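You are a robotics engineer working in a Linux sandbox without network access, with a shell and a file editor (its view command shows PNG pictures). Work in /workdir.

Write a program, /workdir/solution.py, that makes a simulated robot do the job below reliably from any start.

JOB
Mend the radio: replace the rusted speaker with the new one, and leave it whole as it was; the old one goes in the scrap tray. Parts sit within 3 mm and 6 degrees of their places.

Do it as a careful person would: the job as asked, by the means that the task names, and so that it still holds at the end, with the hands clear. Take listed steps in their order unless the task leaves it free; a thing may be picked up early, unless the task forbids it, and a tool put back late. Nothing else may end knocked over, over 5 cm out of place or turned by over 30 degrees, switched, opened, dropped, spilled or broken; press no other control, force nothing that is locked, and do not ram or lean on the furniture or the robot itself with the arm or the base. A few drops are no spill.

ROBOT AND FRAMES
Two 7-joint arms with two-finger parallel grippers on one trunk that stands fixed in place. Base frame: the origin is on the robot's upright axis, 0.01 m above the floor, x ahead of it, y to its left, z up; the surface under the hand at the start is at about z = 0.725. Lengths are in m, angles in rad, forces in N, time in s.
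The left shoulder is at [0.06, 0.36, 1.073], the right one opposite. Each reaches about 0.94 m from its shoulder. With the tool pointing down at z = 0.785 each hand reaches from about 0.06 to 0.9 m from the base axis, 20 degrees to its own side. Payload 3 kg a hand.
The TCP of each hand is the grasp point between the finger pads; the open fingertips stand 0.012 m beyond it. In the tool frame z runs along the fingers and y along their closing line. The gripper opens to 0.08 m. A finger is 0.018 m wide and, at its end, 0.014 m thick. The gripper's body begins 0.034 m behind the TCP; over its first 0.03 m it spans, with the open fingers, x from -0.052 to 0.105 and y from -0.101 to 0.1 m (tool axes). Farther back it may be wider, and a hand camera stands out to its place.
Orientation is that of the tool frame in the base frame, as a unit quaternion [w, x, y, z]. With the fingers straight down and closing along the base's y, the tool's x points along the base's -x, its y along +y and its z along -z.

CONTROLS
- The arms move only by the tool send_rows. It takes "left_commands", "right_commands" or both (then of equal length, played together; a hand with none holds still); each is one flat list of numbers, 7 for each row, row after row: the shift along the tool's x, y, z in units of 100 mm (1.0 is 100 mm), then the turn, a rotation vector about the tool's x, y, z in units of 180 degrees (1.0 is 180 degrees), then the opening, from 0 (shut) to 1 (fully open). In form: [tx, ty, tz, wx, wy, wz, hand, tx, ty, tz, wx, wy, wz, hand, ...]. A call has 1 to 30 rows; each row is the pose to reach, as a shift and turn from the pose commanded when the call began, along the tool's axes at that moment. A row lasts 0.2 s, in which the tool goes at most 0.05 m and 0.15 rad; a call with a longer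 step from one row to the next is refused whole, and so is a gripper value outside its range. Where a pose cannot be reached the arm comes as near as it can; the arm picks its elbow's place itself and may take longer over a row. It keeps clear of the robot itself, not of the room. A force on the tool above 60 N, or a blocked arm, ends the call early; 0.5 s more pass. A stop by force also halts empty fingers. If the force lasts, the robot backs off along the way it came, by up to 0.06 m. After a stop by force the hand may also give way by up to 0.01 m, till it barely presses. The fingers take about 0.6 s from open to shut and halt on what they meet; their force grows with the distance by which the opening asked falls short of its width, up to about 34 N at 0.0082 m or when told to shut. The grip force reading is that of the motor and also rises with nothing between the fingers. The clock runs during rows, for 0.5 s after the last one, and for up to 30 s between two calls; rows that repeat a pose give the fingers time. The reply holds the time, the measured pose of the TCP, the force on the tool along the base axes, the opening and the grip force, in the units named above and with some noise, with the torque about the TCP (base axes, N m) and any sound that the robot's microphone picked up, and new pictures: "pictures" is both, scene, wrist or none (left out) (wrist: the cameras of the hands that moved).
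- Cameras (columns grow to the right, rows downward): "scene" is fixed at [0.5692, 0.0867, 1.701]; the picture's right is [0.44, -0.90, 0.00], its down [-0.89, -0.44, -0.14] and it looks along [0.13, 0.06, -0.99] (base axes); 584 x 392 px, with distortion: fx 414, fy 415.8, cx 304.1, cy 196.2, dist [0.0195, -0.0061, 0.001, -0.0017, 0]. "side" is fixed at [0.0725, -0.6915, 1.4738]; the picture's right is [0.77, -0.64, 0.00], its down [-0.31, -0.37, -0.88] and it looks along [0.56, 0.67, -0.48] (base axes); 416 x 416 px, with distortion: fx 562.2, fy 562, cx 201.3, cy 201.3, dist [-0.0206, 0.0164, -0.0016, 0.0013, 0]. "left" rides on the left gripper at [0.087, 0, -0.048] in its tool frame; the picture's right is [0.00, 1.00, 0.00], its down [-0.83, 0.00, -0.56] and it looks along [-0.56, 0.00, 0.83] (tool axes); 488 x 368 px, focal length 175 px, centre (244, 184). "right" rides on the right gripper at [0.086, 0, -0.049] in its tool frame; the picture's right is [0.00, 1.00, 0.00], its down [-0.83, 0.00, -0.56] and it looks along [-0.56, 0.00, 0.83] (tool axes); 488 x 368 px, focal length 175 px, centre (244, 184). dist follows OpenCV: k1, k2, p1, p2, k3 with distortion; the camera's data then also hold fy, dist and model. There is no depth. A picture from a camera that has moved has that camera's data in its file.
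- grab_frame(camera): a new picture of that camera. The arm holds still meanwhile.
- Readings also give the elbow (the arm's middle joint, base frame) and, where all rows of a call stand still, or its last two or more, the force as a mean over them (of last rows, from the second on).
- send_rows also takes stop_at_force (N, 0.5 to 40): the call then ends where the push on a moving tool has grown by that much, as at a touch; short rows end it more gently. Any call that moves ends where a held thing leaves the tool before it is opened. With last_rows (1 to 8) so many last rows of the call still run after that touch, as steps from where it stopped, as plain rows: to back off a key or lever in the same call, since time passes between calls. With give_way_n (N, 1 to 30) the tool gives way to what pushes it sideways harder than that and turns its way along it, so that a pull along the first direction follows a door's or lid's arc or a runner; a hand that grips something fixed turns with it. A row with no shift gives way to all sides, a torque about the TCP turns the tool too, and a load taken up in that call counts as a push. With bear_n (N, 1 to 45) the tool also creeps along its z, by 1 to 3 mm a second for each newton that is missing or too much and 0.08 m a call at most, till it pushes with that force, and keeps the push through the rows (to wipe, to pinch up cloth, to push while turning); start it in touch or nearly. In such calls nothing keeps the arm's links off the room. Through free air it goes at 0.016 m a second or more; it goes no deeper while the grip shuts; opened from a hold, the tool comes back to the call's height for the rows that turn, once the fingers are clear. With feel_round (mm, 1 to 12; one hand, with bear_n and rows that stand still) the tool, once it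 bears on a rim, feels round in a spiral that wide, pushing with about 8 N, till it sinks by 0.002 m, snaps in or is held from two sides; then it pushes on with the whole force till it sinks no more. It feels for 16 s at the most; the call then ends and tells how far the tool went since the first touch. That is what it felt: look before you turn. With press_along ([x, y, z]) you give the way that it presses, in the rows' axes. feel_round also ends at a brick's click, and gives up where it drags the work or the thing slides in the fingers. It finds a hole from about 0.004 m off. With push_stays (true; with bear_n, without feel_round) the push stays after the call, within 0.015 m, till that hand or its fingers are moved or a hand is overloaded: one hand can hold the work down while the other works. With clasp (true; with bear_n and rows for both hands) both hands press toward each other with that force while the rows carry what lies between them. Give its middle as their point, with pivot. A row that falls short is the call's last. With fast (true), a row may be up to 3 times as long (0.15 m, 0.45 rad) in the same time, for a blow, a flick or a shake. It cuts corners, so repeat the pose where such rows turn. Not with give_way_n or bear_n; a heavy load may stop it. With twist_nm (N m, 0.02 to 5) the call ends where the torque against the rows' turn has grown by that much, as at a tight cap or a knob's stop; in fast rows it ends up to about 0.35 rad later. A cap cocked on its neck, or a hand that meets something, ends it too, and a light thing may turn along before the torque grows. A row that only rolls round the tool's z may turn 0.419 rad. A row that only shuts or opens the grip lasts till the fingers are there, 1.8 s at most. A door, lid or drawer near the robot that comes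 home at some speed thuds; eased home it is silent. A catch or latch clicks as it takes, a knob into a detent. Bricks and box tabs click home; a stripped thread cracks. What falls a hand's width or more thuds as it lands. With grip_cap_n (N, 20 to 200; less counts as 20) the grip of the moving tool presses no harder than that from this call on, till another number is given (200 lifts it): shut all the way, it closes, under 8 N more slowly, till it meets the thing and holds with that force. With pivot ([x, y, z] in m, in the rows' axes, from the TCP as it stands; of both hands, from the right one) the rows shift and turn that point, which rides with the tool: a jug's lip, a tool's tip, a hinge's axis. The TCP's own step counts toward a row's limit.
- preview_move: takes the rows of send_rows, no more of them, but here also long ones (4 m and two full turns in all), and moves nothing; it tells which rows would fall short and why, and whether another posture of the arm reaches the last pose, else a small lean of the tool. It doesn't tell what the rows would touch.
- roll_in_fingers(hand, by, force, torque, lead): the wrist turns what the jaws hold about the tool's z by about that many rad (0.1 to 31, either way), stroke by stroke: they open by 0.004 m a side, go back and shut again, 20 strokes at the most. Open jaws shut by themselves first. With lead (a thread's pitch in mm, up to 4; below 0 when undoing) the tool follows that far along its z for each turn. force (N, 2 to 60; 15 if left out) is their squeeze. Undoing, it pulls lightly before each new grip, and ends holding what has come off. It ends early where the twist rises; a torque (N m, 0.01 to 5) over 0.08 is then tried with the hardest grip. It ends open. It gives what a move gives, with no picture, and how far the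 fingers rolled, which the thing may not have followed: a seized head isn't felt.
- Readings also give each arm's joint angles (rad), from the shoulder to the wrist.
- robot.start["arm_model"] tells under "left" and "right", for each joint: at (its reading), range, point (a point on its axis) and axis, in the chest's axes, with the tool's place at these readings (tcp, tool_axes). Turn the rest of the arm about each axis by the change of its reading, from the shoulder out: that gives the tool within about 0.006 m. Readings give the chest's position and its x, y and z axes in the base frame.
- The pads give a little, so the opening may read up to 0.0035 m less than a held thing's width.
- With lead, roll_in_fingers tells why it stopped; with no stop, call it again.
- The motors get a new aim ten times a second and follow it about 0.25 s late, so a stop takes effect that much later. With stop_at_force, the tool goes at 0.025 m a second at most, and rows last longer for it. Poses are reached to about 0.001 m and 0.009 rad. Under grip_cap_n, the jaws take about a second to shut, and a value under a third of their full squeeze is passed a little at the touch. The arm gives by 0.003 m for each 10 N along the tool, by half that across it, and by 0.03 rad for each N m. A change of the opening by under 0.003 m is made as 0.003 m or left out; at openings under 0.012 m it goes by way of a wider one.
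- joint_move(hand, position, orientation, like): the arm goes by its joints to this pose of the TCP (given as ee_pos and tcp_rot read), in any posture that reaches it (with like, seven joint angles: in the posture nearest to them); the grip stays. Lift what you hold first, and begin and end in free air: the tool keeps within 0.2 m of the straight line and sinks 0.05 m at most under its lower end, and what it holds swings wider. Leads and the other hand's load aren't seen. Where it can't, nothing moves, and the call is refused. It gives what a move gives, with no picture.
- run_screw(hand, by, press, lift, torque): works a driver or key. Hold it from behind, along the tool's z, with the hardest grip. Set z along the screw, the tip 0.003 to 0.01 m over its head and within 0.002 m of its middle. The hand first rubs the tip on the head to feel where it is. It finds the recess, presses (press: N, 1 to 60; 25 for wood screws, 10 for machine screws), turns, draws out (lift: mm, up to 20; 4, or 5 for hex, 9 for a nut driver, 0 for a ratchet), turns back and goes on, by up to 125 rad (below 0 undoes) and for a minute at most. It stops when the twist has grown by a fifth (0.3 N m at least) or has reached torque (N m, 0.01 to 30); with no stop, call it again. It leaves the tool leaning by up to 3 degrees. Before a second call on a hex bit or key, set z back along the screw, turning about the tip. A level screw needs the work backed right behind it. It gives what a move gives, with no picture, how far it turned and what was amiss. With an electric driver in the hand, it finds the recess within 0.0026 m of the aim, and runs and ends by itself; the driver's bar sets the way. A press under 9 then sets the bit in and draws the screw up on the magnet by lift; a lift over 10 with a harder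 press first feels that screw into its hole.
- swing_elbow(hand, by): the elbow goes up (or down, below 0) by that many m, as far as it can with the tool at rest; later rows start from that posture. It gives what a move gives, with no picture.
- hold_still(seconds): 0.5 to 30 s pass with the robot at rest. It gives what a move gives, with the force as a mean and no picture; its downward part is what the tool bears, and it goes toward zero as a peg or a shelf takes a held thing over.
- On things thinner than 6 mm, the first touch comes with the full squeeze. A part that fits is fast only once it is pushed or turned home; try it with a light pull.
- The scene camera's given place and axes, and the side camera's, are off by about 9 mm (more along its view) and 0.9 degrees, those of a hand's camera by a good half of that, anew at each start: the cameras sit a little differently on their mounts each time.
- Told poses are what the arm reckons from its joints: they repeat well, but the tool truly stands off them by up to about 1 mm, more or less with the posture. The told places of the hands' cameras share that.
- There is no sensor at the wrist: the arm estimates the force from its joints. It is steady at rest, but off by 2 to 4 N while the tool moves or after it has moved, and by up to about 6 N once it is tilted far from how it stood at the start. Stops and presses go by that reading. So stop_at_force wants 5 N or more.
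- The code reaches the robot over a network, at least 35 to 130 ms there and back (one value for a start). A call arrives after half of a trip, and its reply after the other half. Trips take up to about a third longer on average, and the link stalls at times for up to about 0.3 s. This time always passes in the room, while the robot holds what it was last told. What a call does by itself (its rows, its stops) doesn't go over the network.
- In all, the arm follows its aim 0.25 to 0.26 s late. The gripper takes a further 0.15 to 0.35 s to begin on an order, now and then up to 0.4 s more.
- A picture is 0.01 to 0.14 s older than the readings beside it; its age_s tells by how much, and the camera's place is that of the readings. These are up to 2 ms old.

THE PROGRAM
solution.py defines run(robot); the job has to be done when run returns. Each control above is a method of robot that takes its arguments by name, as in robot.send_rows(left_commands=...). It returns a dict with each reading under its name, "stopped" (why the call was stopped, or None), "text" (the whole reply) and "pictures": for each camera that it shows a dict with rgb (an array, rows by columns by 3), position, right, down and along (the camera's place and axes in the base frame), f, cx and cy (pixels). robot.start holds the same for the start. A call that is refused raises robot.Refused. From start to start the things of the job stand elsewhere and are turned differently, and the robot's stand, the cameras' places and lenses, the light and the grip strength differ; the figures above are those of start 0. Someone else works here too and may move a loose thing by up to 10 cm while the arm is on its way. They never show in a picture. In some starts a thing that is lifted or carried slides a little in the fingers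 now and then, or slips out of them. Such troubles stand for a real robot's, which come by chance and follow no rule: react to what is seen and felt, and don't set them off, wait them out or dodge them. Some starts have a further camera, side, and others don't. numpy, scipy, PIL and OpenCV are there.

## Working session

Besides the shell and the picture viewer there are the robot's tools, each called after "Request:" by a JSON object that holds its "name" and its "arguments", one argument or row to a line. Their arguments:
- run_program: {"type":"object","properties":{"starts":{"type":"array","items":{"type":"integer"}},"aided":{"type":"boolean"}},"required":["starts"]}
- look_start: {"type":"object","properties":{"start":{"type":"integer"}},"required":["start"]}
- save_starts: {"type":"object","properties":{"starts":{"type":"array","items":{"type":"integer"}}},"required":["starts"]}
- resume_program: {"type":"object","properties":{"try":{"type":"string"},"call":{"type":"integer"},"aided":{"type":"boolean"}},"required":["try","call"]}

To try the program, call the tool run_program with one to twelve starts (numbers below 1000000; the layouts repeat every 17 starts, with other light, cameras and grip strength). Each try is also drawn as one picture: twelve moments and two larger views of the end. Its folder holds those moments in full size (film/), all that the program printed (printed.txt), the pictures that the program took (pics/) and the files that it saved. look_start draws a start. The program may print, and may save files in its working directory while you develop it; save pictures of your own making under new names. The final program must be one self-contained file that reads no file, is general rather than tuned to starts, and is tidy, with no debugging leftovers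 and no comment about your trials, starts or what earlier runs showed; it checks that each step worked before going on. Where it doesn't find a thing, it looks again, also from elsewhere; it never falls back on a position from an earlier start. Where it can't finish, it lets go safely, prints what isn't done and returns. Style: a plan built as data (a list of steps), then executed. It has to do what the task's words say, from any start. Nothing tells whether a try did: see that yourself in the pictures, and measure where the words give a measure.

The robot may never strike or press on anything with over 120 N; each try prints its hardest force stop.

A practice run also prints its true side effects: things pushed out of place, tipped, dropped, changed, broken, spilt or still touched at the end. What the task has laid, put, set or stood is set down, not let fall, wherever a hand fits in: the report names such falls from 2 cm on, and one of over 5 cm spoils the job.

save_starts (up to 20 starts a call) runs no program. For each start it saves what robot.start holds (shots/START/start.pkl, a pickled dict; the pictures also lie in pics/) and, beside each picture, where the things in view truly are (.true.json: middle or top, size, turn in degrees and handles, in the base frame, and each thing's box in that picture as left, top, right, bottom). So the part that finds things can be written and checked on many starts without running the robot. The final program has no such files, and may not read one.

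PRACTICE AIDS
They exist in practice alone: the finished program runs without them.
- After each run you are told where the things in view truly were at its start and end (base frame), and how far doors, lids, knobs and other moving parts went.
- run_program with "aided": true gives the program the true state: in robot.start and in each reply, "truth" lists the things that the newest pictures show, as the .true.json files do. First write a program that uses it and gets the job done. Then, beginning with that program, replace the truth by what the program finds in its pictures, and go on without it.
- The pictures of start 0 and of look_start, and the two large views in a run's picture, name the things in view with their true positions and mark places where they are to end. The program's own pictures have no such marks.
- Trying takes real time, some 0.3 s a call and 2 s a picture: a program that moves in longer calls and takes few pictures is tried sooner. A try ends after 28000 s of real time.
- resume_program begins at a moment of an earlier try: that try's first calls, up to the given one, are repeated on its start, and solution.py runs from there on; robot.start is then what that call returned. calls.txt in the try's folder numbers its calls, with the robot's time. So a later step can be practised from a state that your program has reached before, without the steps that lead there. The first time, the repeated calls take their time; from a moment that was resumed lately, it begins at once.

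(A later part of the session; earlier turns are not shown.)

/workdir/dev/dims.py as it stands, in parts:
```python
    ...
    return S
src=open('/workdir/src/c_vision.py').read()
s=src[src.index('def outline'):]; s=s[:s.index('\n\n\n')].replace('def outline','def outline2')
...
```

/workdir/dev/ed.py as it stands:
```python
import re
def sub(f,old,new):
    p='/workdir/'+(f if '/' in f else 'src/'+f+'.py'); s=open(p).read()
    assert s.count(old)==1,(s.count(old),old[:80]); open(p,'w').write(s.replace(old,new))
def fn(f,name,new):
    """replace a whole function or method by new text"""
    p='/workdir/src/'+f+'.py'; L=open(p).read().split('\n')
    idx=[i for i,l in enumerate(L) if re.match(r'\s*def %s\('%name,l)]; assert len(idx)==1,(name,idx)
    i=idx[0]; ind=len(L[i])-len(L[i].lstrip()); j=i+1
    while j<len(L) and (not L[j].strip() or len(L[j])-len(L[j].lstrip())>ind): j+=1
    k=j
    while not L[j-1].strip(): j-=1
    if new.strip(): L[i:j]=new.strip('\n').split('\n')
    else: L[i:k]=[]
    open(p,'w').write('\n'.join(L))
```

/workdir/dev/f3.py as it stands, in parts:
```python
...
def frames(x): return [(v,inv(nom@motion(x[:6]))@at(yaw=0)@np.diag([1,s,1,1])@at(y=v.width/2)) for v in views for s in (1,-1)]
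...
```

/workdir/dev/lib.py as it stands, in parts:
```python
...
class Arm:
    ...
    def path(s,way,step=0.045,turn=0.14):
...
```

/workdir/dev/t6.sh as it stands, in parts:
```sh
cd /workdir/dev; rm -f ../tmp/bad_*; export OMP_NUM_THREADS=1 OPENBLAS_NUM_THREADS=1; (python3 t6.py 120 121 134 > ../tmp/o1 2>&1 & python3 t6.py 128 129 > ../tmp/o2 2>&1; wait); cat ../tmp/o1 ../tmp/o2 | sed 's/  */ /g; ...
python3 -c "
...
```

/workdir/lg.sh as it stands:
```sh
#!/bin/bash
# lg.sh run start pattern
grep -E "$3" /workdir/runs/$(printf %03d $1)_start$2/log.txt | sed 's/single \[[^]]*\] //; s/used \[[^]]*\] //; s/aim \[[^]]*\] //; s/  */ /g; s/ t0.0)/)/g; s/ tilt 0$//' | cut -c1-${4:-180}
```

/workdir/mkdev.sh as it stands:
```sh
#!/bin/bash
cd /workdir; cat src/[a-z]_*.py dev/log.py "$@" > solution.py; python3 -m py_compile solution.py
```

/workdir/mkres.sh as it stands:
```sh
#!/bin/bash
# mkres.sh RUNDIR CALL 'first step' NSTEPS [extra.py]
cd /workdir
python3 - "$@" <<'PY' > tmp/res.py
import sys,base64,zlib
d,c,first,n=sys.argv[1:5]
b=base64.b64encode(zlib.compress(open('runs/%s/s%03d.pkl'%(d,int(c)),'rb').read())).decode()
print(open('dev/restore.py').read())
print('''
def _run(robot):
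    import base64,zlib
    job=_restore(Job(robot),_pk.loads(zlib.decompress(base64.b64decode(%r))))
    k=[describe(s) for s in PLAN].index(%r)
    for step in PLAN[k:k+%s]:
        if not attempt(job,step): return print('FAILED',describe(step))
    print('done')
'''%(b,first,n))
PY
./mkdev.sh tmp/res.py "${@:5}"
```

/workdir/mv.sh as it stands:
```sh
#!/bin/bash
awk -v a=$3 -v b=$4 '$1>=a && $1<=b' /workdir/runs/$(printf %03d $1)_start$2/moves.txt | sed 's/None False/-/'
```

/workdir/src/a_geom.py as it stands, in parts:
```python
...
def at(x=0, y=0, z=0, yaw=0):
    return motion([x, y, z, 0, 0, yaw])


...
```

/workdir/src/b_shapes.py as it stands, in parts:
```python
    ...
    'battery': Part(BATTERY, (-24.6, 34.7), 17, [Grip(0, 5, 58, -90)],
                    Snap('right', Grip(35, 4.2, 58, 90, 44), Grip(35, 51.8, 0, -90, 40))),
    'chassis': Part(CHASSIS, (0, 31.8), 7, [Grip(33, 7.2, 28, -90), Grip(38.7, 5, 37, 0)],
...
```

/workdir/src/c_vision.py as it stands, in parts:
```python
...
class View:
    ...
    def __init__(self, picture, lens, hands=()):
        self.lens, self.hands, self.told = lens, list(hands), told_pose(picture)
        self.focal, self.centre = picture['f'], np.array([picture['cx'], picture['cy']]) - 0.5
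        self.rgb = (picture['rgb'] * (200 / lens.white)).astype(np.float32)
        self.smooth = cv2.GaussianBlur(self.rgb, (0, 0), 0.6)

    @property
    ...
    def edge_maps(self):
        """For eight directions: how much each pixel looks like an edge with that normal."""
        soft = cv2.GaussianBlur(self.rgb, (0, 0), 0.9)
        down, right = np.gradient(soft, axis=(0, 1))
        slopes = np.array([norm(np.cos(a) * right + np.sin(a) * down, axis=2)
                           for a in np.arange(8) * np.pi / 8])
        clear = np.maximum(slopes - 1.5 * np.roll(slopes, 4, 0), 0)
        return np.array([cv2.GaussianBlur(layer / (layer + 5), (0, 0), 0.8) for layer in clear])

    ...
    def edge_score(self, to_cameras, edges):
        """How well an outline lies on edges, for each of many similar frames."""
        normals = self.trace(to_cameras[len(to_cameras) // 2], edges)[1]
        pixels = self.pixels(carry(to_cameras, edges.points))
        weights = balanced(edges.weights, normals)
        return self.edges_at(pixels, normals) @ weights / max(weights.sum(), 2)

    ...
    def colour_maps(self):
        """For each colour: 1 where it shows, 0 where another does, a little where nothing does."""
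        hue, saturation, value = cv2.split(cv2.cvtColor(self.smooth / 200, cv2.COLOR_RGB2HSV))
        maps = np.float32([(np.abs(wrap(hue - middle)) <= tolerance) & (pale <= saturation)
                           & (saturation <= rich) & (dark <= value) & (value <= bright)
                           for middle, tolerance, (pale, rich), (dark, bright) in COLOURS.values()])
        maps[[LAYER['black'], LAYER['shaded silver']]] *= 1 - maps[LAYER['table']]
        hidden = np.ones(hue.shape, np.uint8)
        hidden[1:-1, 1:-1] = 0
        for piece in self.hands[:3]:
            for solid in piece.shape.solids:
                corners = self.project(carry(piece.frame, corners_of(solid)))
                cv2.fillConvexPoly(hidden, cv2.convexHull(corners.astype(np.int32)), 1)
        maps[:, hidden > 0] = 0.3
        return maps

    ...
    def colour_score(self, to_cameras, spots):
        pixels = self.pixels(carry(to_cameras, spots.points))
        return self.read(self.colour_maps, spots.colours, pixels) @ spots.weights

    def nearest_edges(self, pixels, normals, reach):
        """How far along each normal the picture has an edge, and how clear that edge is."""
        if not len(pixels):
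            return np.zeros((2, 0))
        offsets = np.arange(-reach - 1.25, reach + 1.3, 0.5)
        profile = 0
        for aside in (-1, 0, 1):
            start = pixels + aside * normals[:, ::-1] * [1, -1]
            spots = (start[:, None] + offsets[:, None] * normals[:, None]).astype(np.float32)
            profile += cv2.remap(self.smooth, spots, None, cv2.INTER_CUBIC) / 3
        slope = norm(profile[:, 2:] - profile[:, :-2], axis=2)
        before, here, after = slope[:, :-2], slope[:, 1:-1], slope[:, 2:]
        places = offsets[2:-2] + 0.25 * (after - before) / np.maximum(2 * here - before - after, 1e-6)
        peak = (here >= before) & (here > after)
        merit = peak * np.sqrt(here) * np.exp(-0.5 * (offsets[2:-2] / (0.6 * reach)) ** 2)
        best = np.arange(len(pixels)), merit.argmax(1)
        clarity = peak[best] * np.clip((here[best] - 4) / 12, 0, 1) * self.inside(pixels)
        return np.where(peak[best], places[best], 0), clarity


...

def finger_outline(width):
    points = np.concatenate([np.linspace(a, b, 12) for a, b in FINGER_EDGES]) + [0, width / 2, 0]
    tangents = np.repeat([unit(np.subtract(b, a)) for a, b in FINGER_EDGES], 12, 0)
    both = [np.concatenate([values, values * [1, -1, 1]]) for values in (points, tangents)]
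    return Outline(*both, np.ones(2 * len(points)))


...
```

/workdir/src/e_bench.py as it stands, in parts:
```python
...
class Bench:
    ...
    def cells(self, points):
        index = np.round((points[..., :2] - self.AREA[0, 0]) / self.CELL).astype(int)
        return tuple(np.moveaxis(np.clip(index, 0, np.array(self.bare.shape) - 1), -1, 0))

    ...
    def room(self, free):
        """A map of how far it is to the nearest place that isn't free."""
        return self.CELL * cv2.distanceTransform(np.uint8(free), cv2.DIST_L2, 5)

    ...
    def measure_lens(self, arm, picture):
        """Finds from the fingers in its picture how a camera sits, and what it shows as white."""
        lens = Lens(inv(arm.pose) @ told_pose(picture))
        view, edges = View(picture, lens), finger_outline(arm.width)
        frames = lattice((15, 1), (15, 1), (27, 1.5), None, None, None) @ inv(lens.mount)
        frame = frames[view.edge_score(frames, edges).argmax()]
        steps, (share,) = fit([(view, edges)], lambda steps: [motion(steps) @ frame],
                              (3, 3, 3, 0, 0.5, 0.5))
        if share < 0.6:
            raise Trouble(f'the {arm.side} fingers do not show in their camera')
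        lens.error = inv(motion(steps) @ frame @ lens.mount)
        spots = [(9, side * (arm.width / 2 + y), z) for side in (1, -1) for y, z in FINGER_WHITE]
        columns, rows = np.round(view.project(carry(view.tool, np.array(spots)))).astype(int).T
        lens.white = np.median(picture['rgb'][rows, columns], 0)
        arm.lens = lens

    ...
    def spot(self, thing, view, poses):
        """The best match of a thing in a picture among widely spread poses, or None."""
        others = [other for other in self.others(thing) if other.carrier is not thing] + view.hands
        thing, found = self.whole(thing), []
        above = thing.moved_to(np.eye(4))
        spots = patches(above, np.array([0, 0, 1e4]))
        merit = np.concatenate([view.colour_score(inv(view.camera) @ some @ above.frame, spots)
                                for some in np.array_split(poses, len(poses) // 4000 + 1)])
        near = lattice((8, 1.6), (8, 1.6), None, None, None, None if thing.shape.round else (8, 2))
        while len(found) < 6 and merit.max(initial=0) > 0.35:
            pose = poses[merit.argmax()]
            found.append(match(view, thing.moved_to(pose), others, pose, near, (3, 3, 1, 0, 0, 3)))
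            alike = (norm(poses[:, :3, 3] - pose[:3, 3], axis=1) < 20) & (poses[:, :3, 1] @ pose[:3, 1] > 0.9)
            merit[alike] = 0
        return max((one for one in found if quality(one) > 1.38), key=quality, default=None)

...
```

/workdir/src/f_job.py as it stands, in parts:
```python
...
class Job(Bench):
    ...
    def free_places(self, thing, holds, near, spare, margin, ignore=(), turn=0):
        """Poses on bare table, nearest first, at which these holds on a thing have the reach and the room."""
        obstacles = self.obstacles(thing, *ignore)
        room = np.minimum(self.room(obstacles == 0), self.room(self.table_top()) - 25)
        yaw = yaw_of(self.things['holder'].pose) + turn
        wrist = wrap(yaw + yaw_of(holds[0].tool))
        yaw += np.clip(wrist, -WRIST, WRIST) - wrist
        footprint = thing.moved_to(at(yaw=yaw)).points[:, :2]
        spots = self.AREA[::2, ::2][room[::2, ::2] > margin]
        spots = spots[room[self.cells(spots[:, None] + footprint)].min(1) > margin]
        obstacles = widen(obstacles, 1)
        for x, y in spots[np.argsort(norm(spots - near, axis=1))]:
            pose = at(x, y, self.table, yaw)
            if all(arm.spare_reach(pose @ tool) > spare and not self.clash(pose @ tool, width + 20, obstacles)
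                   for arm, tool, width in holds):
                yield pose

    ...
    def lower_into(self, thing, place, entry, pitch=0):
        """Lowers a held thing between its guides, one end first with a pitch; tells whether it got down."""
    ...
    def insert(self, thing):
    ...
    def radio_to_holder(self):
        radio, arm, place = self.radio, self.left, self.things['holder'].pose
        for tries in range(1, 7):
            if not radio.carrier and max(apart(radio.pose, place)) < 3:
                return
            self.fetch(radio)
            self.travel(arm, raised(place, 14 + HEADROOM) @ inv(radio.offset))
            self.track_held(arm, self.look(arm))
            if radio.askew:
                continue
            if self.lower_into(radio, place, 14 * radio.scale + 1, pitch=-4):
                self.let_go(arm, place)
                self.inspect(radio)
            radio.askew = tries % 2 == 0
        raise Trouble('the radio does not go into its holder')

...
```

```bash
cd /workdir; ./mv.sh 50 208 8 35 | sed 's/ j .*//; s/strain//'; ./lg.sh 50 208 . 
```

```text
8 right poise 1 - aim (686.1 105.8 838.1 y84.1 t43.9) pose (686.7 105.6 837.8 y84.0 t43.7) F 0 1 -0.1 w 73.9
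9 right poise 5 9 False aim (685.9 105.9 814.5 y84.1 t43.9) pose (685.9 105.8 814.4 y84.0 t43.7) F -0 -0 -0.7 w 73.9
10 right rise 6 7 False aim (685.8 105.9 798.0 y84.0 t43.9) pose (685.8 105.9 797.3 y84.0 t43.7) F -1 -1 0.2 w 73.9
11 right open_to 2 - aim (685.9 105.9 797.8 y84.0 t43.8) pose (686.2 106.0 797.4 y83.9 t43.7) F -1 0 0.1 w 57.5
12 left  4 - aim (687.8 130.4 805.4 y-96.0 t40.1) pose (688.2 131.1 810.3 y-96.0 t40.2) F -5 2 12.1 w 0.0
13 right  1 - aim (686.1 105.9 799.3 y84.0 t43.8) pose (686.2 106.0 797.4 y84.0 t43.7) F 2 1 -7.1 w 57.5 | (688.2 131.1 810.3 y-96.0 t40.2) F -5 2 12
14 left  4 - aim (687.0 130.2 800.4 y-96.0 t40.1) pose (688.2 131.1 810.2 y-96.0 t40.2) F -7 3 24.2 w 0.0 | (686.2 106.0 797.4 y84.0 t43.7) F 3 0 -9
15 right  1 - aim (686.5 105.7 801.2 y84.0 t43.8) pose (686.3 106.0 797.4 y84.1 t43.6) F 1 0 -14.6 w 57.5 | (688.2 131.0 810.2 y-96.0 t40.2) F -8 4 25
16 left  4 - aim (685.7 130.1 795.9 y-96.0 t40.1) pose (688.4 131.0 810.2 y-95.9 t40.2) F -4 2 31.1 w 0.0 | (686.5 105.5 797.4 y84.1 t43.7) F -1 -4 -17
17 left  2 - aim (685.1 129.8 793.5 y-96.0 t40.1) pose (688.5 131.1 810.2 y-95.9 t40.3) F -6 3 38.5 w 0.0 | (686.5 105.6 797.4 y84.1 t43.7) F -1 -4 -18
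18 right  1 - aim (686.3 104.6 803.0 y84.0 t43.8) pose (686.5 105.5 797.4 y84.0 t43.7) F 5 2 -22.0 w 57.5 | (688.4 131.1 810.2 y-96.0 t40.3) F -7 3 40
19 left  3 - aim (684.0 129.4 790.3 y-96.0 t40.1) pose (688.4 131.0 810.1 y-95.9 t40.1) F -7 5 46.7 w 0.0 | (686.4 105.5 797.4 y84.0 t43.7) F 5 0 -22
20 right  1 - aim (687.0 104.0 806.0 y84.0 t43.8) pose (686.3 105.3 797.5 y84.0 t43.7) F 4 3 -26.1 w 57.5 | (688.4 130.8 810.2 y-96.0 t40.3) F -6 3 45
21 left  2 - aim (683.1 128.8 787.6 y-96.0 t40.1) pose (688.3 130.6 810.1 y-96.0 t40.3) F -8 5 54.5 w 0.0 | (686.3 105.1 797.4 y84.0 t43.7) F 6 3 -26
22 right  1 - aim (688.3 104.4 811.1 y84.0 t43.9) pose (689.6 105.7 815.8 y83.8 t44.0) F 0 0 1.1 w 57.5 | (688.5 130.8 810.1 y-95.9 t40.2) F 1 1 46
23 right pull_off 2 - aim (686.1 105.8 815.5 y84.0 t43.8) pose (685.9 105.5 814.9 y84.1 t43.8) F -1 1 -0.3 w 57.5 | (688.5 130.7 810.1 y-95.9 t40.2) F -3 3 51
24 left pull_off 11 - aim (690.6 152.9 838.1 y-95.9 t40.1) pose (690.2 153.1 837.7 y-95.9 t40.2) F -1 -0 -0.8 w 0.0
25 left stand_by 10 - aim (620.0 480.1 963.3 y-45.0 t0.0) pose (620.0 480.2 963.6 y-44.9 t0.1) F 1 -0 -0.4 w 0.0
26 right rise 4 - aim (686.1 105.8 828.2 y84.0 t43.7) pose (686.0 105.7 827.4 y84.1 t43.6) F 0 2 -1.2 w 57.5
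27 right travel 13 - aim (623.8 -28.2 783.8 y83.9 t37.9) pose (623.7 -28.9 783.4 y84.0 t38.0) F 0 0 -0.1 w 57.5
28 right rise 6 7 False aim (623.9 -28.2 761.6 y84.0 t38.0) pose (624.2 -28.1 763.4 y84.0 t38.1) F -0 1 6.2 w 57.5
29 right open_to 2 - aim (624.0 -28.1 762.1 y84.0 t38.0) pose (624.1 -28.0 763.4 y84.0 t37.9) F 1 2 1.3 w 73.5
30 right advance 6 - aim (621.0 -55.8 797.3 y84.0 t38.0) pose (620.7 -56.1 796.5 y84.0 t38.0) F 0 1 -0.7 w 73.5
31 right open_to 2 - aim (621.0 -55.9 797.0 y84.0 t38.0) pose (620.8 -56.3 796.3 y84.0 t38.0) F 0 1 -0.7 w 0.0
33 right stand_by 12 - aim (619.8 -479.7 963.1 y45.0 t0.0) pose (619.5 -479.0 962.9 y45.0 t0.0) F 1 0 -2.8 w 0.0
34 left travel 16 - aim (647.2 -67.1 814.6 y-6.0 t16.1) pose (646.8 -67.2 813.9 y-6.1 t16.2) F 3 0 -0.3 w 79.6
 0 == STEP take out battery t=0 real 0 cpu 1 rss 87 87
 2 track v1 radio True (684.7 95.5 743.2 y-5.9) joint [ 0.63 -0.16 0.05] e0.71 c0.86 e0.87 c0.88 TRUE d[-0. -0.9 1. ] yaw+0.1
 6 settle left 0 [ 0.14 0.48 0.22 -0.02 0.18 -0.1 ] spare 150
 7 touch_down left dz -0.0
 9 settle right 0 [-0.24 0.08 -0.05 0.07 -0.28 -0.11] spare 94
 11 grasp battery right (35, 4.2, 58, 90, 44) dw -1.0 off [-0.58 0.36 -0.74]
 22 text: ['heard: pop']
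 26 POP battery -26.1
 26 LAID tilt 6 (623.8 -27.9 768.0 y83.9 t37.9)
 28 let_go battery (620.4 -64.2 743.2 y-6.1) held at [-0.03 -0.84 4.6 -5.66 0.27 0.08] push 6.2
 35 track v3 battery True (620.3 -62.0 743.2 y-6.1) joint [-0.27 2.2 -0.02] e0.48 c0.86 e0.84 c0.93 TRUE d[ 0.3 -1. 1. ] yaw-0.1
 35 !! done
```

```bash
cd /workdir; sed -i 's/Grip(35, 4.2, 58, 90, 44)/Grip(35, 4.5, 58, 90, 38)/' src/b_shapes.py; ./mkres.sh 048_start215 96 'take out battery' 1
```

```text
(no output)
```

Request:
{"name": "resume_program", "arguments": {
  "try": "048_start215",
  "call": 96,
  "aided": true
}}

```text
start 215: the program ran to its end; ended at 249 s after 48 calls; force stops 0; side effects: mend case was pushed out of place; picture: runs/051_start215/film.png
truly, at the start (base frame, m): new speaker middle [0.766, 0.021, 0.747], turned -94.0 degrees; radio chassis middle [0.788, 0.271, 0.789], turned -88.0 degrees; flat battery pack middle [0.789, 0.247, 0.791], turned -88.0 degrees; belt clip middle [0.787, 0.306, 0.806], turned -88.0 degrees; scrap tray top [0.681, 0.488, 0.744], turned -88.0 degrees; log book middle [0.629, -0.224, 0.75], turned -84.0 degrees; scrap tray middle [0.681, 0.488, 0.751], turned -88.0 degrees; radio housing middle [0.785, 0.324, 0.777], turned -88.0 degrees
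truly, at the end (base frame, m): new speaker middle [0.62, -0.104, 0.747], turned -94.0 degrees; radio chassis middle [0.651, 0.135, 0.781], turned -88.0 degrees; flat battery pack middle [0.74, 0.008, 0.749], turned -88.0 degrees; belt clip middle [0.589, 0.416, 0.746], turned -89.0 degrees; scrap tray top [0.681, 0.488, 0.744], turned -88.0 degrees; radio housing middle [0.648, 0.188, 0.769], turned -88.0 degrees; scrap tray middle [0.681, 0.488, 0.751], turned -88.0 degrees; log book middle [0.629, -0.224, 0.75], turned -84.0 degrees; yellow t-shirt middle [0.823, -0.347, 0.745], its own corners (two of the hem, then the upper outer ends) [[1.025, -0.061, 0.742], [1.041, -0.559, 0.742], [0.711, -0.718, 0.744], [0.961, -0.045, 0.743]], the middle of its top edge [0.96, -0.43, 0.746], 61% lying open
[10] take out battery: a finger met something beside the battery
[48] done
calls 48 pics 3 sim 249 real 161
```

```bash
cd /workdir; ./mv.sh 51 215 8 30 | sed 's/ j .*//; s/strain//'; ./lg.sh 51 215 . 
```

```text
8 right poise 1 - aim (651.7 146.3 835.8 y91.5 t38.0) pose (651.6 146.4 836.1 y91.3 t37.9) F -0 -1 -0.3 w 73.1
9 right poise 5 9 False aim (651.8 146.3 811.2 y91.5 t38.0) pose (651.8 146.3 811.7 y91.3 t37.9) F 1 -1 -0.4 w 73.1
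10 right rise 6 7 True aim (651.8 146.3 806.6 y91.5 t38.0) pose (652.1 145.9 806.6 y91.3 t37.9) F 2 -2 -1.0 w 73.1
11 left rise 6 - aim (651.2 170.6 860.1 y-88.5 t39.9) pose (651.1 170.4 859.9 y-88.5 t39.8) F 0 -1 -0.4 w 0.0
12 right rise 6 - aim (651.7 146.2 859.9 y91.5 t37.9) pose (651.7 146.2 859.3 y91.4 t37.9) F 2 -1 -2.4 w 73.1
13 right stand_by 16 - aim (620.0 -480.1 960.1 y45.1 t0.0) pose (619.9 -480.2 959.8 y45.2 t0.1) F -0 -0 -0.3 w 73.1
14 left travel 17 - aim (689.8 136.9 827.1 y1.6 t26.0) pose (690.1 136.7 827.1 y1.5 t26.1) F -2 1 0.1 w 80.0
16 left travel 17 - aim (651.0 171.2 847.8 y-88.4 t40.0) pose (651.2 171.4 848.0 y-88.4 t39.8) F 0 2 -1.3 w 80.0
17 left travel 4 - aim (651.0 171.1 847.8 y-88.5 t40.0) pose (651.2 171.3 848.0 y-88.5 t39.9) F 0 1 -1.2 w 0.0
18 right travel 18 - aim (651.8 146.5 835.3 y91.5 t38.0) pose (652.2 146.6 835.4 y91.3 t37.9) F 1 -1 -1.3 w 73.1
19 left touch_down 7 9 False aim (650.9 171.0 815.7 y-88.5 t40.0) pose (650.8 170.9 815.7 y-88.5 t39.9) F 0 -0 0.4 w 0.0
20 left rise 6 7 True aim (650.9 171.0 806.9 y-88.5 t40.0) pose (650.9 171.3 806.9 y-88.4 t39.9) F 1 1 1.1 w 0.0
21 right poise 1 - aim (651.0 146.6 835.3 y91.5 t38.0) pose (651.1 146.8 835.4 y91.3 t37.9) F 0 -1 -0.8 w 73.1
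22 right poise 5 9 False aim (651.0 146.5 811.0 y91.5 t38.0) pose (651.1 146.7 811.0 y91.3 t37.9) F 2 -1 -1.0 w 73.1
23 right rise 6 7 False aim (650.9 146.6 795.2 y91.4 t37.9) pose (650.8 146.7 795.2 y91.3 t37.9) F 0 -0 0.0 w 73.1
24 right open_to 2 - aim (651.0 146.7 795.1 y91.4 t37.9) pose (651.3 147.0 794.7 y91.4 t37.9) F 1 -2 -1.2 w 56.9
25 left  4 - aim (651.0 170.9 801.9 y-88.5 t40.0) pose (650.9 171.2 806.8 y-88.5 t39.9) F -3 1 13.7 w 0.0
26 right  1 - aim (651.4 146.4 797.4 y91.4 t37.9) pose (651.4 146.9 794.7 y91.4 t37.9) F 4 -0 -7.0 w 56.9 | (651.0 171.2 806.8 y-88.5 t39.9) F -4 1 14
27 left  3 - aim (650.5 170.7 798.2 y-88.5 t40.0) pose (651.0 171.2 806.8 y-88.5 t39.9) F -6 1 21.9 w 0.0
28 right  1 - aim (652.1 146.1 800.0 y91.4 t37.9) pose (651.4 146.8 794.7 y91.3 t37.9) F 4 1 -10.5 w 56.9 | (651.0 171.1 806.8 y-88.6 t40.1) F -6 1 24
29 left  2 - aim (649.6 170.4 796.2 y-88.5 t40.0) pose (651.1 171.0 806.7 y-88.5 t39.9) F -5 3 28.8 w 0.0 | (651.5 146.7 794.6 y91.3 t37.9) F 5 2 -10
30 right  1 - aim (652.9 146.0 802.8 y91.4 t37.9) pose (651.6 146.6 794.7 y91.3 t37.9) F 4 2 -15.4 w 56.9 | (651.1 170.9 806.7 y-88.5 t39.9) F -5 2 29
 0 == STEP take out battery t=0 real 0 cpu 0 rss 86 87
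 2 track v1 radio True (652.0 135.9 740.2 y1.6) joint [ 0.11 -0.04 0.43] e0.51 c0.85 e0.82 c0.93 TRUE d[ 0.2 -0.1 0.6] yaw-0.4
 6 settle left 0 [ 0.25 -0.54 -0.26 -0.14 -0.24 0.01] spare 206
 7 touch_down left dz 0.2
 9 settle right 0 [ 0.46 0.07 0.51 -0.2 -0.1 -0.24] spare 85
 10 text: ["stopped in row 4 (right hand): the force on the tool changed by as much as was asked (hand on the other arm); the commanded pose now lies on the row's line, as far alon
 10 !! take out battery: a finger met something beside the battery
 15 track v2 radio True (651.9 136.1 740.2 y1.6) joint [-0.13 0.23 -0.03] e0.53 c0.83 e0.80 c0.93 TRUE d[0.1 0.1 0.6] yaw-0.4
 19 settle left 0 [ 0.1 0.14 -0.14 -0.07 -0.13 -0.07] spare 207
 20 touch_down left dz 0.2
 22 settle right 0 [ 0.18 0.2 -0.15 -0.03 -0.1 -0.27] spare 86
 24 grasp battery right (35, 4.5, 58, 90, 38) dw -0.8 off [ 0.09 -0.29 -0.74]
 38 text: ['heard: pop']
 42 POP battery -31.3
 44 let_go battery (739.8 7.7 740.2 y1.7) held at [-0.06 0.01 0.13 0.03 0.04 -0.07] push 2.2
 48 track v3 battery True (740.3 5.9 740.2 y1.7) joint [ 0.46 -1.9 0.01] e0.14 c0.65 e0.68 c0.87 TRUE d[ 0.3 -2.1 -0.2] yaw-0.3
 48 !! done
```

```bash
cd /workdir; ./mv.sh 51 215 31 40 | sed 's/ j .*//; s/strain//'; sed -i 's/Grip(35, 4.5, 58, 90, 38)/Grip(34, 4.7, 58, 90, 41)/' src/b_shapes.py; grep -h 'lower_into radio' runs/0[3-4]*/log.txt | sed 's/.*radio//' | sort | uniq | head -70
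```

```text
31 left  2 - aim (648.8 170.1 793.3 y-88.5 t40.0) pose (651.1 170.8 806.7 y-88.5 t40.0) F -4 1 33.5 w 0.0 | (651.6 146.5 794.7 y91.3 t37.9) F 4 2 -16
32 left  2 - aim (648.3 169.6 792.0 y-88.5 t40.0) pose (651.1 170.6 806.7 y-88.5 t40.0) F -3 2 38.1 w 0.0 | (651.5 146.2 794.7 y91.3 t37.9) F 4 2 -16
33 right  1 - aim (653.5 145.9 805.6 y91.4 t37.9) pose (651.5 146.1 794.7 y91.3 t37.9) F 5 1 -20.7 w 56.9 | (651.1 170.5 806.7 y-88.5 t40.0) F -3 2 38
34 left  2 - aim (647.9 169.1 789.6 y-88.5 t40.0) pose (651.1 170.5 806.7 y-88.5 t40.0) F -4 2 43.3 w 0.0 | (651.5 146.0 794.7 y91.3 t37.9) F 5 1 -21
35 right  1 - aim (654.3 145.5 808.5 y91.4 t37.9) pose (651.5 146.0 794.7 y91.3 t37.9) F 6 3 -26.4 w 56.9 | (651.1 170.4 806.7 y-88.5 t40.0) F -5 2 44
36 left  3 - aim (647.3 168.5 786.4 y-88.5 t40.0) pose (651.1 170.2 806.6 y-88.5 t39.9) F -4 3 50.8 w 0.0 | (651.5 145.8 794.7 y91.3 t37.9) F 6 3 -26
37 right  1 - aim (655.2 145.3 811.8 y91.4 t37.9) pose (651.6 145.7 794.8 y91.3 t37.9) F 5 4 -31.3 w 56.9 | (651.0 170.1 806.6 y-88.5 t40.0) F -4 3 51
38 right  1 - aim (656.2 145.2 815.7 y91.4 t37.9) pose (656.8 145.2 816.6 y91.3 t38.0) F 3 -1 -3.2 w 56.9 | (650.9 169.6 806.5 y-88.5 t40.0) F -3 2 49
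39 right pull_off 2 - aim (651.2 146.9 816.6 y91.4 t37.9) pose (651.1 146.5 816.6 y91.3 t38.0) F 1 -1 -3.0 w 56.9 | (652.1 169.6 806.7 y-88.4 t40.0) F 0 1 48
40 left pull_off 10 - aim (650.3 193.5 834.4 y-88.4 t40.0) pose (650.3 193.3 833.9 y-88.3 t40.0) F 0 -0 -0.4 w 0.0
 False touch at [ 0.01 -0.77  3.07 -0.99  0.2  -0.21]
 False touch at [ 0.11 -0.73  2.65 -0.84 -0.   -0.09]
 False touch at [ 0.32 -0.77  3.61 -1.23  0.1  -0.13]
 False touch at [ 0.33 -0.78  4.44 -1.25 -0.11 -0.31]
 False touch at [ 0.35 -1.03  2.51 -0.93 -0.01 -0.03]
 False touch at [ 0.6  -0.49  2.49 -0.83  0.03 -0.2 ]
 False touch at [ 0.71 -0.55 13.15 -0.21 -0.15  0.21]
 False touch at [ 0.76 -1.01 13.02  0.07 -0.37  0.45]
 False touch at [ 0.97 -0.22 13.07  0.1  -0.05  0.22]
 False touch at [ 1.06 -0.15 13.84  0.26 -0.1   0.14]
 False touch at [ 1.12 -0.07 13.16  0.05  0.22 -0.04]
 False touch at [ 1.25  0.34 27.09 -0.14 -0.08  0.17]
 False touch at [ 1.3   0.68 12.78 -0.17 -0.06  0.21]
 False touch at [ 1.31  0.93 12.25  0.22 -0.38  0.22]
 False touch at [ 1.32 -0.04 26.86 -0.09  0.16  0.25]
 False touch at [ 1.34  0.54 12.99  0.06 -0.04  0.06]
 False touch at [-0.1  -1.12  3.97 -1.38  0.09 -0.34]
 False touch at [-0.16  0.19  1.93 -0.29 -0.    0.1 ]
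 False touch at [-0.24 -0.77  2.13 -0.86  0.26 -0.23]
 False touch at [-0.35  0.92  4.98  0.29 -0.03  0.03]
 False touch at [-0.36  0.08 15.58 -0.13  0.08 -0.11]
 False touch at [-0.43 -0.08  2.37 -0.97 -0.06 -0.2 ]
 False touch at [-1.1   0.1  15.67  0.09  0.09 -0.02]
 True touch at [ 0.12 -0.62  0.13 -0.09 -0.27 -0.11]
 True touch at [ 0.16 -0.09  1.01  0.06  0.19 -0.15]
 True touch at [ 0.16 -1.48  2.2  -0.77 -0.09 -0.23]
 True touch at [ 0.2  -0.24  0.23 -0.03 -0.04 -0.14]
 True touch at [ 0.2  -0.36  0.76  0.06  0.14  0.07]
 True touch at [ 0.21  0.43 -0.28  0.15  0.03  0.08]
 True touch at [ 0.22 -0.42  0.45  0.02 -0.02  0.1 ]
 True touch at [ 0.27 -0.65  0.68  0.13 -0.08  0.24]
 True touch at [ 0.32  0.17  0.   -0.1   0.    0.04]
 True touch at [ 0.49  0.45  0.36  0.04  0.02 -0.27]
 True touch at [ 0.59 -0.09  0.31  0.03 -0.36 -0.  ]
 True touch at [ 0.61  0.57  0.88  0.24 -0.02 -0.05]
 True touch at [ 0.78 -0.41  0.59  0.09 -0.11  0.03]
 True touch at [-0.01  0.35  0.49  0.04  0.12  0.05]
 True touch at [-0.06  0.52  0.64  0.01  0.15 -0.28]
 True touch at [-0.08 -0.68  0.04  0.15 -0.13 -0.19]
 True touch at [-0.12 -0.01 -0.12 -0.17  0.12 -0.03]
 True touch at [-0.16 -0.03  0.16  0.06  0.04 -0.28]
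 True touch at [-0.16 -0.24  0.43  0.32  0.03  0.  ]
 True touch at [-0.28 -0.12  0.31  0.05  0.28 -0.37]
 True touch at [-0.32  0.1   0.6   0.06 -0.08  0.05]
 True touch at [-0.37 -0.62  0.33  0.    0.11 -0.13]
 True touch at [-0.44  0.09  0.04  0.14  0.01 -0.23]
 True touch at [-0.8  -0.1   2.03 -0.3  -0.32  0.03]
 True touch at [-0.83 -0.8  -0.25 -0.14  0.05 -0.23]
 True touch at [0.09 0.23 0.06 0.18 0.02 0.05]
 True touch at [0.35 0.16 1.07 0.07 0.02 0.16]
```

```bash
cd /workdir; cat > tmp/e.py <<'EOF'
import sys; sys.path.insert(0,'/workdir/dev')
from ed import *
sub('c_vision','''        self.rgb = (picture['rgb'] * (200 / lens.white)).astype(np.float32)
        self.smooth = cv2.GaussianBlur(self.rgb, (0, 0), 0.6)
''','''        self.rgb = cv2.GaussianBlur(np.float32(picture['rgb'] * (200 / lens.white)), (0, 0), 0.6)
''')
sub('c_vision','cv2.GaussianBlur(self.rgb, (0, 0), 0.9)','cv2.GaussianBlur(self.rgb, (0, 0), 0.68)')
sub('c_vision','cv2.cvtColor(self.smooth / 200','cv2.cvtColor(self.rgb / 200')
sub('c_vision','cv2.remap(self.smooth,','cv2.remap(self.rgb,')
sub('c_vision','''def finger_outline(width):''','''def in_batches(function, items):
    return np.concatenate([function(some) for some in np.array_split(items, len(items) // 2000 + 1)])


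def finger_outline(width):''')
sub('e_bench','frame = frames[view.edge_score(frames, edges).argmax()]','frame = frames[in_batches(lambda some: view.edge_score(some, edges), frames).argmax()]')
sub('e_bench','''        merit = np.concatenate([view.colour_score(inv(view.camera) @ some @ above.frame, spots)
                                for some in np.array_split(poses, len(poses) // 4000 + 1)])
''','''        merit = in_batches(lambda some: view.colour_score(inv(view.camera) @ some @ above.frame, spots), poses)
''')
sub('f_job','spots = spots[room[self.cells(spots[:, None] + footprint)].min(1) > margin]','spots = spots[in_batches(lambda some: room[self.cells(some[:, None] + footprint)].min(1), spots) > margin]')
sub('f_job','self.lower_into(radio, place, 14 * radio.scale + 1, pitch=-4)','self.lower_into(radio, place @ at(y=0.8), 14 * radio.scale + 1, pitch=-4)')
EOF
python3 tmp/e.py; grep -n 'smooth' src/* dev/*.py | head; ./mkdev.sh
```

```text
dev/d4.py:7:    c=np.median(v.smooth[tuple(np.round(px[ok]).astype(int).T[::-1])],0)
dev/g5.py:5:    sp=patches(t,view.eye,view.hands); px=view.project(carry(t.frame,sp.points)); hsv=cv2.cvtColor(view.smooth/200,cv2.COLOR_RGB2HSV)[px[:,1].round().astype(int),px[:,0].round().astype(int)]
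dev/tmpv.py:8:        hsv=cv2.cvtColor(v.smooth/200,cv2.COLOR_RGB2HSV); a=np.arange(0,6.28,0.2)
```

Request:
{"name": "run_program", "arguments": {
  "starts": [218,219,220,221,222,223,224,225],
  "aided": true
}}

```text
start 218: the program ran to its end; ended at 258 s after 52 calls; force stops 0; side effects: none; picture: runs/052_start218/film.png
truly, at the start (base frame, m): new speaker middle [0.641, 0.07, 0.75], turned -82.0 degrees; radio chassis middle [0.786, 0.219, 0.795], turned -92.0 degrees; flat battery pack middle [0.785, 0.193, 0.797], turned -92.0 degrees; belt clip middle [0.788, 0.256, 0.813], turned -92.0 degrees; scrap tray top [0.695, 0.443, 0.747], turned -92.0 degrees; scrap tray middle [0.695, 0.443, 0.755], turned -92.0 degrees; log book middle [0.593, -0.264, 0.752], turned -88.0 degrees; radio housing middle [0.787, 0.275, 0.783], turned -92.0 degrees
truly, at the end (base frame, m): new speaker middle [0.641, 0.07, 0.75], turned -82.0 degrees; radio chassis middle [0.786, 0.219, 0.795], turned -92.0 degrees; flat battery pack middle [0.785, 0.193, 0.797], turned -92.0 degrees; belt clip middle [0.788, 0.256, 0.813], turned -92.0 degrees; scrap tray top [0.695, 0.443, 0.747], turned -92.0 degrees; scrap tray middle [0.695, 0.443, 0.755], turned -92.0 degrees; yellow t-shirt middle [0.777, -0.4, 0.748], its own corners (two of the hem, then the upper outer ends) [[0.999, -0.13, 0.745], [0.979, -0.627, 0.745], [0.639, -0.762, 0.746], [0.936, -0.109, 0.746]], the middle of its top edge [0.907, -0.493, 0.749], 61% lying open; log book middle [0.593, -0.264, 0.752], turned -88.0 degrees; radio housing middle [0.787, 0.275, 0.783], turned -92.0 degrees; torch middle [0.779, -0.751, 0.786], turned -92.0 degrees; earpiece case middle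 [0.859, -0.745, 0.755], turned -92.0 degrees
[31] choose places: there is no room to work on the table
[31] choose places: there is no room to work on the table
[31] choose places: there is no room to work on the table
[36] choose places: there is no room to work on the table
[37] choose places: there is no room to work on the table
[37] choose places: there is no room to work on the table
[42] choose places: there is no room to work on the table
[43] choose places: there is no room to work on the table
[44] choose places: there is no room to work on the table
[50] choose places: there is no room to work on the table
[52] Not done: choose places, make handy new speaker, radio to work place, measure again, take out clip, take out battery, take out chassis, take out can, 
calls 52 pics 20 sim 258 real 932

start 219: the program ran to its end; ended at 313 s after 57 calls; force stops 0; side effects: none; picture: runs/052_start219/film.png
truly, at the start (base frame, m): new speaker middle [0.735, -0.079, 0.741], turned -118.0 degrees; radio chassis middle [0.815, 0.149, 0.781], turned -96.0 degrees; flat battery pack middle [0.813, 0.126, 0.783], turned -96.0 degrees; belt clip middle [0.819, 0.182, 0.797], turned -96.0 degrees; scrap tray top [0.739, 0.378, 0.738], turned -96.0 degrees; log book middle [0.589, -0.32, 0.743], turned -92.0 degrees; scrap tray middle [0.739, 0.378, 0.745], turned -96.0 degrees; yellow t-shirt middle [0.764, -0.468, 0.739], its own corners (two of the hem, then the upper outer ends) [[1.003, -0.213, 0.736], [0.95, -0.708, 0.736], [0.601, -0.82, 0.737], [0.942, -0.188, 0.737]], the middle of its top edge [0.887, -0.569, 0.74], 61% lying open
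truly, at the end (base frame, m): new speaker middle [0.735, -0.079, 0.741], turned -118.0 degrees; radio chassis middle [0.815, 0.149, 0.781], turned -96.0 degrees; flat battery pack middle [0.813, 0.126, 0.783], turned -96.0 degrees; belt clip middle [0.819, 0.182, 0.797], turned -96.0 degrees; scrap tray top [0.739, 0.378, 0.738], turned -96.0 degrees; yellow t-shirt middle [0.764, -0.468, 0.739], its own corners (two of the hem, then the upper outer ends) [[1.003, -0.213, 0.736], [0.95, -0.708, 0.736], [0.601, -0.82, 0.737], [0.942, -0.188, 0.737]], the middle of its top edge [0.887, -0.569, 0.74], 61% lying open; log book middle [0.589, -0.32, 0.743], turned -92.0 degrees; scrap tray middle [0.739, 0.378, 0.745], turned -96.0 degrees; radio housing middle [0.819, 0.199, 0.77], turned -96.0 degrees
[31] choose places: there is no room to work on the table
[32] choose places: there is no room to work on the table
[33] choose places: there is no room to work on the table
[39] choose places: there is no room to work on the table
[40] choose places: there is no room to work on the table
[41] choose places: there is no room to work on the table
[47] choose places: there is no room to work on the table
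[48] choose places: there is no room to work on the table
[49] choose places: there is no room to work on the table
[55] choose places: there is no room to work on the table
[57] Not done: choose places, make handy new speaker, radio to work place, measure again, take out clip, take out battery, take out chassis, take out can, 
calls 57 pics 20 sim 313 real 960

start 220: the program ran to its end; ended at 236 s after 52 calls; force stops 0; side effects: none; picture: runs/052_start220/film.png
truly, at the start (base frame, m): new speaker middle [0.709, 0.02, 0.74], turned -65.0 degrees; radio chassis middle [0.774, 0.253, 0.784], turned -89.0 degrees; flat battery pack middle [0.774, 0.228, 0.786], turned -89.0 degrees; belt clip middle [0.774, 0.29, 0.801], turned -89.0 degrees; scrap tray top [0.671, 0.472, 0.737], turned -89.0 degrees; log book middle [0.605, -0.239, 0.741], turned -85.0 degrees; scrap tray middle [0.671, 0.472, 0.745], turned -89.0 degrees
truly, at the end (base frame, m): new speaker middle [0.709, 0.02, 0.74], turned -65.0 degrees; radio chassis middle [0.774, 0.253, 0.784], turned -89.0 degrees; flat battery pack middle [0.774, 0.228, 0.786], turned -89.0 degrees; belt clip middle [0.774, 0.29, 0.801], turned -89.0 degrees; scrap tray top [0.671, 0.472, 0.737], turned -89.0 degrees; scrap tray middle [0.671, 0.472, 0.745], turned -89.0 degrees; radio housing middle [0.772, 0.308, 0.772], turned -89.0 degrees; yellow t-shirt middle [0.796, -0.365, 0.738], its own corners (two of the hem, then the upper outer ends) [[1.004, -0.084, 0.735], [1.01, -0.582, 0.735], [0.676, -0.734, 0.736], [0.94, -0.066, 0.736]], the middle of its top edge [0.931, -0.451, 0.739], 61% lying open; log book middle [0.605, -0.239, 0.741], turned -85.0 degrees; torch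 middle [0.816, -0.716, 0.78], turned -89.0 degrees; earpiece case middle [0.896, -0.705, 0.744], turned -89.0 degrees
[31] choose places: there is no room to work on the table
[31] choose places: there is no room to work on the table
[31] choose places: there is no room to work on the table
[36] choose places: there is no room to work on the table
[37] choose places: there is no room to work on the table
[38] choose places: there is no room to work on the table
[44] choose places: there is no room to work on the table
[45] choose places: there is no room to work on the table
[45] choose places: there is no room to work on the table
[50] choose places: there is no room to work on the table
[52] Not done: choose places, make handy new speaker, radio to work place, measure again, take out clip, take out battery, take out chassis, take out can, 
calls 52 pics 20 sim 236 real 746

start 221: the program ran to its end; ended at 290 s after 52 calls; force stops 0; side effects: none; picture: runs/052_start221/film.png
truly, at the start (base frame, m): new speaker middle [0.674, 0.047, 0.732], turned -121.0 degrees; radio chassis middle [0.806, 0.1, 0.772], turned -100.0 degrees; flat battery pack middle [0.802, 0.077, 0.774], turned -100.0 degrees; belt clip middle [0.813, 0.133, 0.787], turned -100.0 degrees; scrap tray top [0.748, 0.334, 0.729], turned -100.0 degrees; log book middle [0.546, -0.35, 0.734], turned -96.0 degrees; scrap tray middle [0.748, 0.334, 0.736], turned -100.0 degrees; radio housing middle [0.814, 0.149, 0.761], turned -100.0 degrees
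truly, at the end (base frame, m): new speaker middle [0.674, 0.047, 0.732], turned -121.0 degrees; radio chassis middle [0.806, 0.1, 0.772], turned -100.0 degrees; flat battery pack middle [0.802, 0.077, 0.774], turned -100.0 degrees; belt clip middle [0.813, 0.133, 0.787], turned -100.0 degrees; scrap tray top [0.748, 0.334, 0.729], turned -100.0 degrees; yellow t-shirt middle [0.709, -0.511, 0.73], its own corners (two of the hem, then the upper outer ends) [[0.967, -0.276, 0.727], [0.876, -0.765, 0.727], [0.52, -0.85, 0.728], [0.908, -0.246, 0.728]], the middle of its top edge [0.824, -0.622, 0.731], 61% lying open; log book middle [0.546, -0.35, 0.734], turned -96.0 degrees; scrap tray middle [0.748, 0.334, 0.736], turned -100.0 degrees; radio housing middle [0.814, 0.149, 0.761], turned -100.0 degrees
[31] choose places: there is no room to work on the table
[31] choose places: there is no room to work on the table
[31] choose places: there is no room to work on the table
[36] choose places: there is no room to work on the table
[37] choose places: there is no room to work on the table
[38] choose places: there is no room to work on the table
[44] choose places: there is no room to work on the table
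[45] choose places: there is no room to work on the table
[45] choose places: there is no room to work on the table
[50] choose places: there is no room to work on the table
[52] Not done: choose places, make handy new speaker, radio to work place, measure again, take out clip, take out battery, take out chassis, take out can, 
calls 52 pics 20 sim 290 real 1043

start 222: the program ran to its end; ended at 281 s after 53 calls; force stops 0; side effects: none; picture: runs/052_start222/film.png
truly, at the start (base frame, m): new speaker middle [0.667, 0.008, 0.735], turned -93.0 degrees; radio chassis middle [0.81, 0.152, 0.775], turned -96.0 degrees; flat battery pack middle [0.808, 0.129, 0.776], turned -96.0 degrees; belt clip middle [0.813, 0.184, 0.79], turned -96.0 degrees; scrap tray top [0.732, 0.38, 0.733], turned -96.0 degrees; log book middle [0.587, -0.319, 0.738], turned -92.0 degrees
truly, at the end (base frame, m): new speaker middle [0.667, 0.008, 0.735], turned -93.0 degrees; radio chassis middle [0.81, 0.152, 0.775], turned -96.0 degrees; flat battery pack middle [0.808, 0.129, 0.776], turned -96.0 degrees; belt clip middle [0.813, 0.184, 0.79], turned -96.0 degrees; scrap tray top [0.732, 0.38, 0.733], turned -96.0 degrees; scrap tray middle [0.732, 0.38, 0.741], turned -96.0 degrees; yellow t-shirt middle [0.763, -0.466, 0.734], its own corners (two of the hem, then the upper outer ends) [[1.001, -0.209, 0.731], [0.951, -0.705, 0.731], [0.603, -0.819, 0.732], [0.94, -0.185, 0.732]], the middle of its top edge [0.888, -0.566, 0.735], 61% lying open; log book middle [0.587, -0.319, 0.738], turned -92.0 degrees; radio housing middle [0.814, 0.2, 0.764], turned -96.0 degrees; torch middle [0.744, -0.817, 0.775], turned -96.0 degrees; earpiece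 case middle [0.824, -0.815, 0.741], turned -96.0 degrees
[31] choose places: there is no room to work on the table
[31] choose places: there is no room to work on the table
[31] choose places: there is no room to work on the table
[36] choose places: there is no room to work on the table
[37] choose places: there is no room to work on the table
[37] choose places: there is no room to work on the table
[42] choose places: there is no room to work on the table
[43] choose places: there is no room to work on the table
[44] choose places: there is no room to work on the table
[50] choose places: there is no room to work on the table
[53] Not done: choose places, make handy new speaker, radio to work place, measure again, take out clip, take out battery, take out chassis, take out can, 
calls 53 pics 20 sim 281 real 994

start 223: the program ran to its end; ended at 338 s after 56 calls; force stops 0; side effects: none; picture: runs/052_start223/film.png
truly, at the start (base frame, m): new speaker middle [0.824, -0.044, 0.743], turned -110.0 degrees; radio chassis middle [0.807, 0.122, 0.784], turned -99.0 degrees; flat battery pack middle [0.803, 0.098, 0.786], turned -99.0 degrees; belt clip middle [0.812, 0.156, 0.8], turned -99.0 degrees; scrap tray top [0.742, 0.355, 0.74], turned -99.0 degrees; log book middle [0.558, -0.335, 0.745], turned -95.0 degrees
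truly, at the end (base frame, m): new speaker middle [0.824, -0.044, 0.743], turned -110.0 degrees; radio chassis middle [0.807, 0.122, 0.784], turned -99.0 degrees; flat battery pack middle [0.803, 0.098, 0.786], turned -99.0 degrees; belt clip middle [0.812, 0.156, 0.8], turned -99.0 degrees; scrap tray top [0.742, 0.355, 0.74], turned -99.0 degrees; yellow t-shirt middle [0.725, -0.492, 0.741], its own corners (two of the hem, then the upper outer ends) [[0.977, -0.249, 0.738], [0.899, -0.741, 0.738], [0.545, -0.835, 0.739], [0.917, -0.221, 0.739]], the middle of its top edge [0.843, -0.599, 0.742], 61% lying open; log book middle [0.558, -0.335, 0.745], turned -95.0 degrees; scrap tray middle [0.742, 0.355, 0.747], turned -99.0 degrees; radio housing middle [0.814, 0.173, 0.773], turned -99.0 degrees
[31] choose places: there is no room to work on the table
[32] choose places: there is no room to work on the table
[32] choose places: there is no room to work on the table
[37] choose places: there is no room to work on the table
[38] choose places: there is no room to work on the table
[39] choose places: there is no room to work on the table
[45] choose places: there is no room to work on the table
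[46] choose places: there is no room to work on the table
[47] choose places: there is no room to work on the table
[53] choose places: there is no room to work on the table
[56] Not done: choose places, make handy new speaker, radio to work place, measure again, take out clip, take out battery, take out chassis, take out can, 
calls 56 pics 20 sim 338 real 1025

start 224: the program ran to its end; ended at 300 s after 55 calls; force stops 0; side effects: none; picture: runs/052_start224/film.png
truly, at the start (base frame, m): new speaker middle [0.706, -0.091, 0.734], turned -126.0 degrees; radio chassis middle [0.815, 0.115, 0.776], turned -98.0 degrees; flat battery pack middle [0.811, 0.091, 0.778], turned -98.0 degrees; belt clip middle [0.82, 0.15, 0.793], turned -98.0 degrees; scrap tray top [0.748, 0.347, 0.732], turned -98.0 degrees; log book middle [0.57, -0.344, 0.737], turned -94.0 degrees
truly, at the end (base frame, m): new speaker middle [0.706, -0.091, 0.734], turned -126.0 degrees; radio chassis middle [0.815, 0.115, 0.776], turned -98.0 degrees; flat battery pack middle [0.811, 0.091, 0.778], turned -98.0 degrees; belt clip middle [0.82, 0.15, 0.793], turned -98.0 degrees; scrap tray top [0.748, 0.347, 0.732], turned -98.0 degrees; yellow t-shirt middle [0.739, -0.5, 0.732], its own corners (two of the hem, then the upper outer ends) [[0.989, -0.255, 0.729], [0.916, -0.747, 0.729], [0.562, -0.845, 0.73], [0.928, -0.227, 0.73]], the middle of its top edge [0.859, -0.606, 0.734], 61% lying open; log book middle [0.57, -0.344, 0.737], turned -94.0 degrees; scrap tray middle [0.748, 0.347, 0.739], turned -98.0 degrees; radio housing middle [0.821, 0.167, 0.765], turned -98.0 degrees
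[31] choose places: there is no room to work on the table
[32] choose places: there is no room to work on the table
[33] choose places: there is no room to work on the table
[39] choose places: there is no room to work on the table
[40] choose places: there is no room to work on the table
[41] choose places: there is no room to work on the table
[47] choose places: there is no room to work on the table
[48] choose places: there is no room to work on the table
[48] choose places: there is no room to work on the table
[53] choose places: there is no room to work on the table
[55] Not done: choose places, make handy new speaker, radio to work place, measure again, take out clip, take out battery, take out chassis, take out can, 
calls 55 pics 20 sim 300 real 937

start 225: the program ran to its end; ended at 284 s after 55 calls; force stops 0; side effects: none; picture: runs/052_start225/film.png
truly, at the start (base frame, m): new speaker middle [0.659, 0.029, 0.749], turned -80.0 degrees; radio chassis middle [0.808, 0.168, 0.793], turned -96.0 degrees; flat battery pack middle [0.805, 0.143, 0.794], turned -96.0 degrees; belt clip middle [0.811, 0.203, 0.809], turned -96.0 degrees; scrap tray top [0.73, 0.397, 0.747], turned -96.0 degrees; log book middle [0.584, -0.302, 0.751], turned -92.0 degrees; scrap tray middle [0.73, 0.397, 0.754], turned -96.0 degrees; radio housing middle [0.812, 0.221, 0.78], turned -96.0 degrees
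truly, at the end (base frame, m): new speaker middle [0.659, 0.029, 0.749], turned -80.0 degrees; radio chassis middle [0.808, 0.168, 0.793], turned -96.0 degrees; flat battery pack middle [0.805, 0.143, 0.794], turned -96.0 degrees; belt clip middle [0.811, 0.203, 0.809], turned -96.0 degrees; scrap tray top [0.73, 0.397, 0.747], turned -96.0 degrees; scrap tray middle [0.73, 0.397, 0.754], turned -96.0 degrees; yellow t-shirt middle [0.759, -0.45, 0.747], its own corners (two of the hem, then the upper outer ends) [[0.998, -0.194, 0.744], [0.947, -0.689, 0.744], [0.599, -0.802, 0.745], [0.936, -0.169, 0.745]], the middle of its top edge [0.884, -0.55, 0.748], 61% lying open; log book middle [0.584, -0.302, 0.751], turned -92.0 degrees; radio housing middle [0.812, 0.221, 0.78], turned -96.0 degrees; torch middle [0.739, -0.8, 0.79], turned -96.0 degrees; earpiece case middle [0.82, -0.798, 0.755], turned -96.0 degrees
[31] choose places: there is no room to work on the table
[31] choose places: there is no room to work on the table
[31] choose places: there is no room to work on the table
[36] choose places: there is no room to work on the table
[37] choose places: there is no room to work on the table
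[38] choose places: there is no room to work on the table
[44] choose places: there is no room to work on the table
[45] choose places: there is no room to work on the table
[46] choose places: there is no room to work on the table
[52] choose places: there is no room to work on the table
[55] Not done: choose places, make handy new speaker, radio to work place, measure again, take out clip, take out battery, take out chassis, take out can, 
calls 55 pics 20 sim 284 real 948
```

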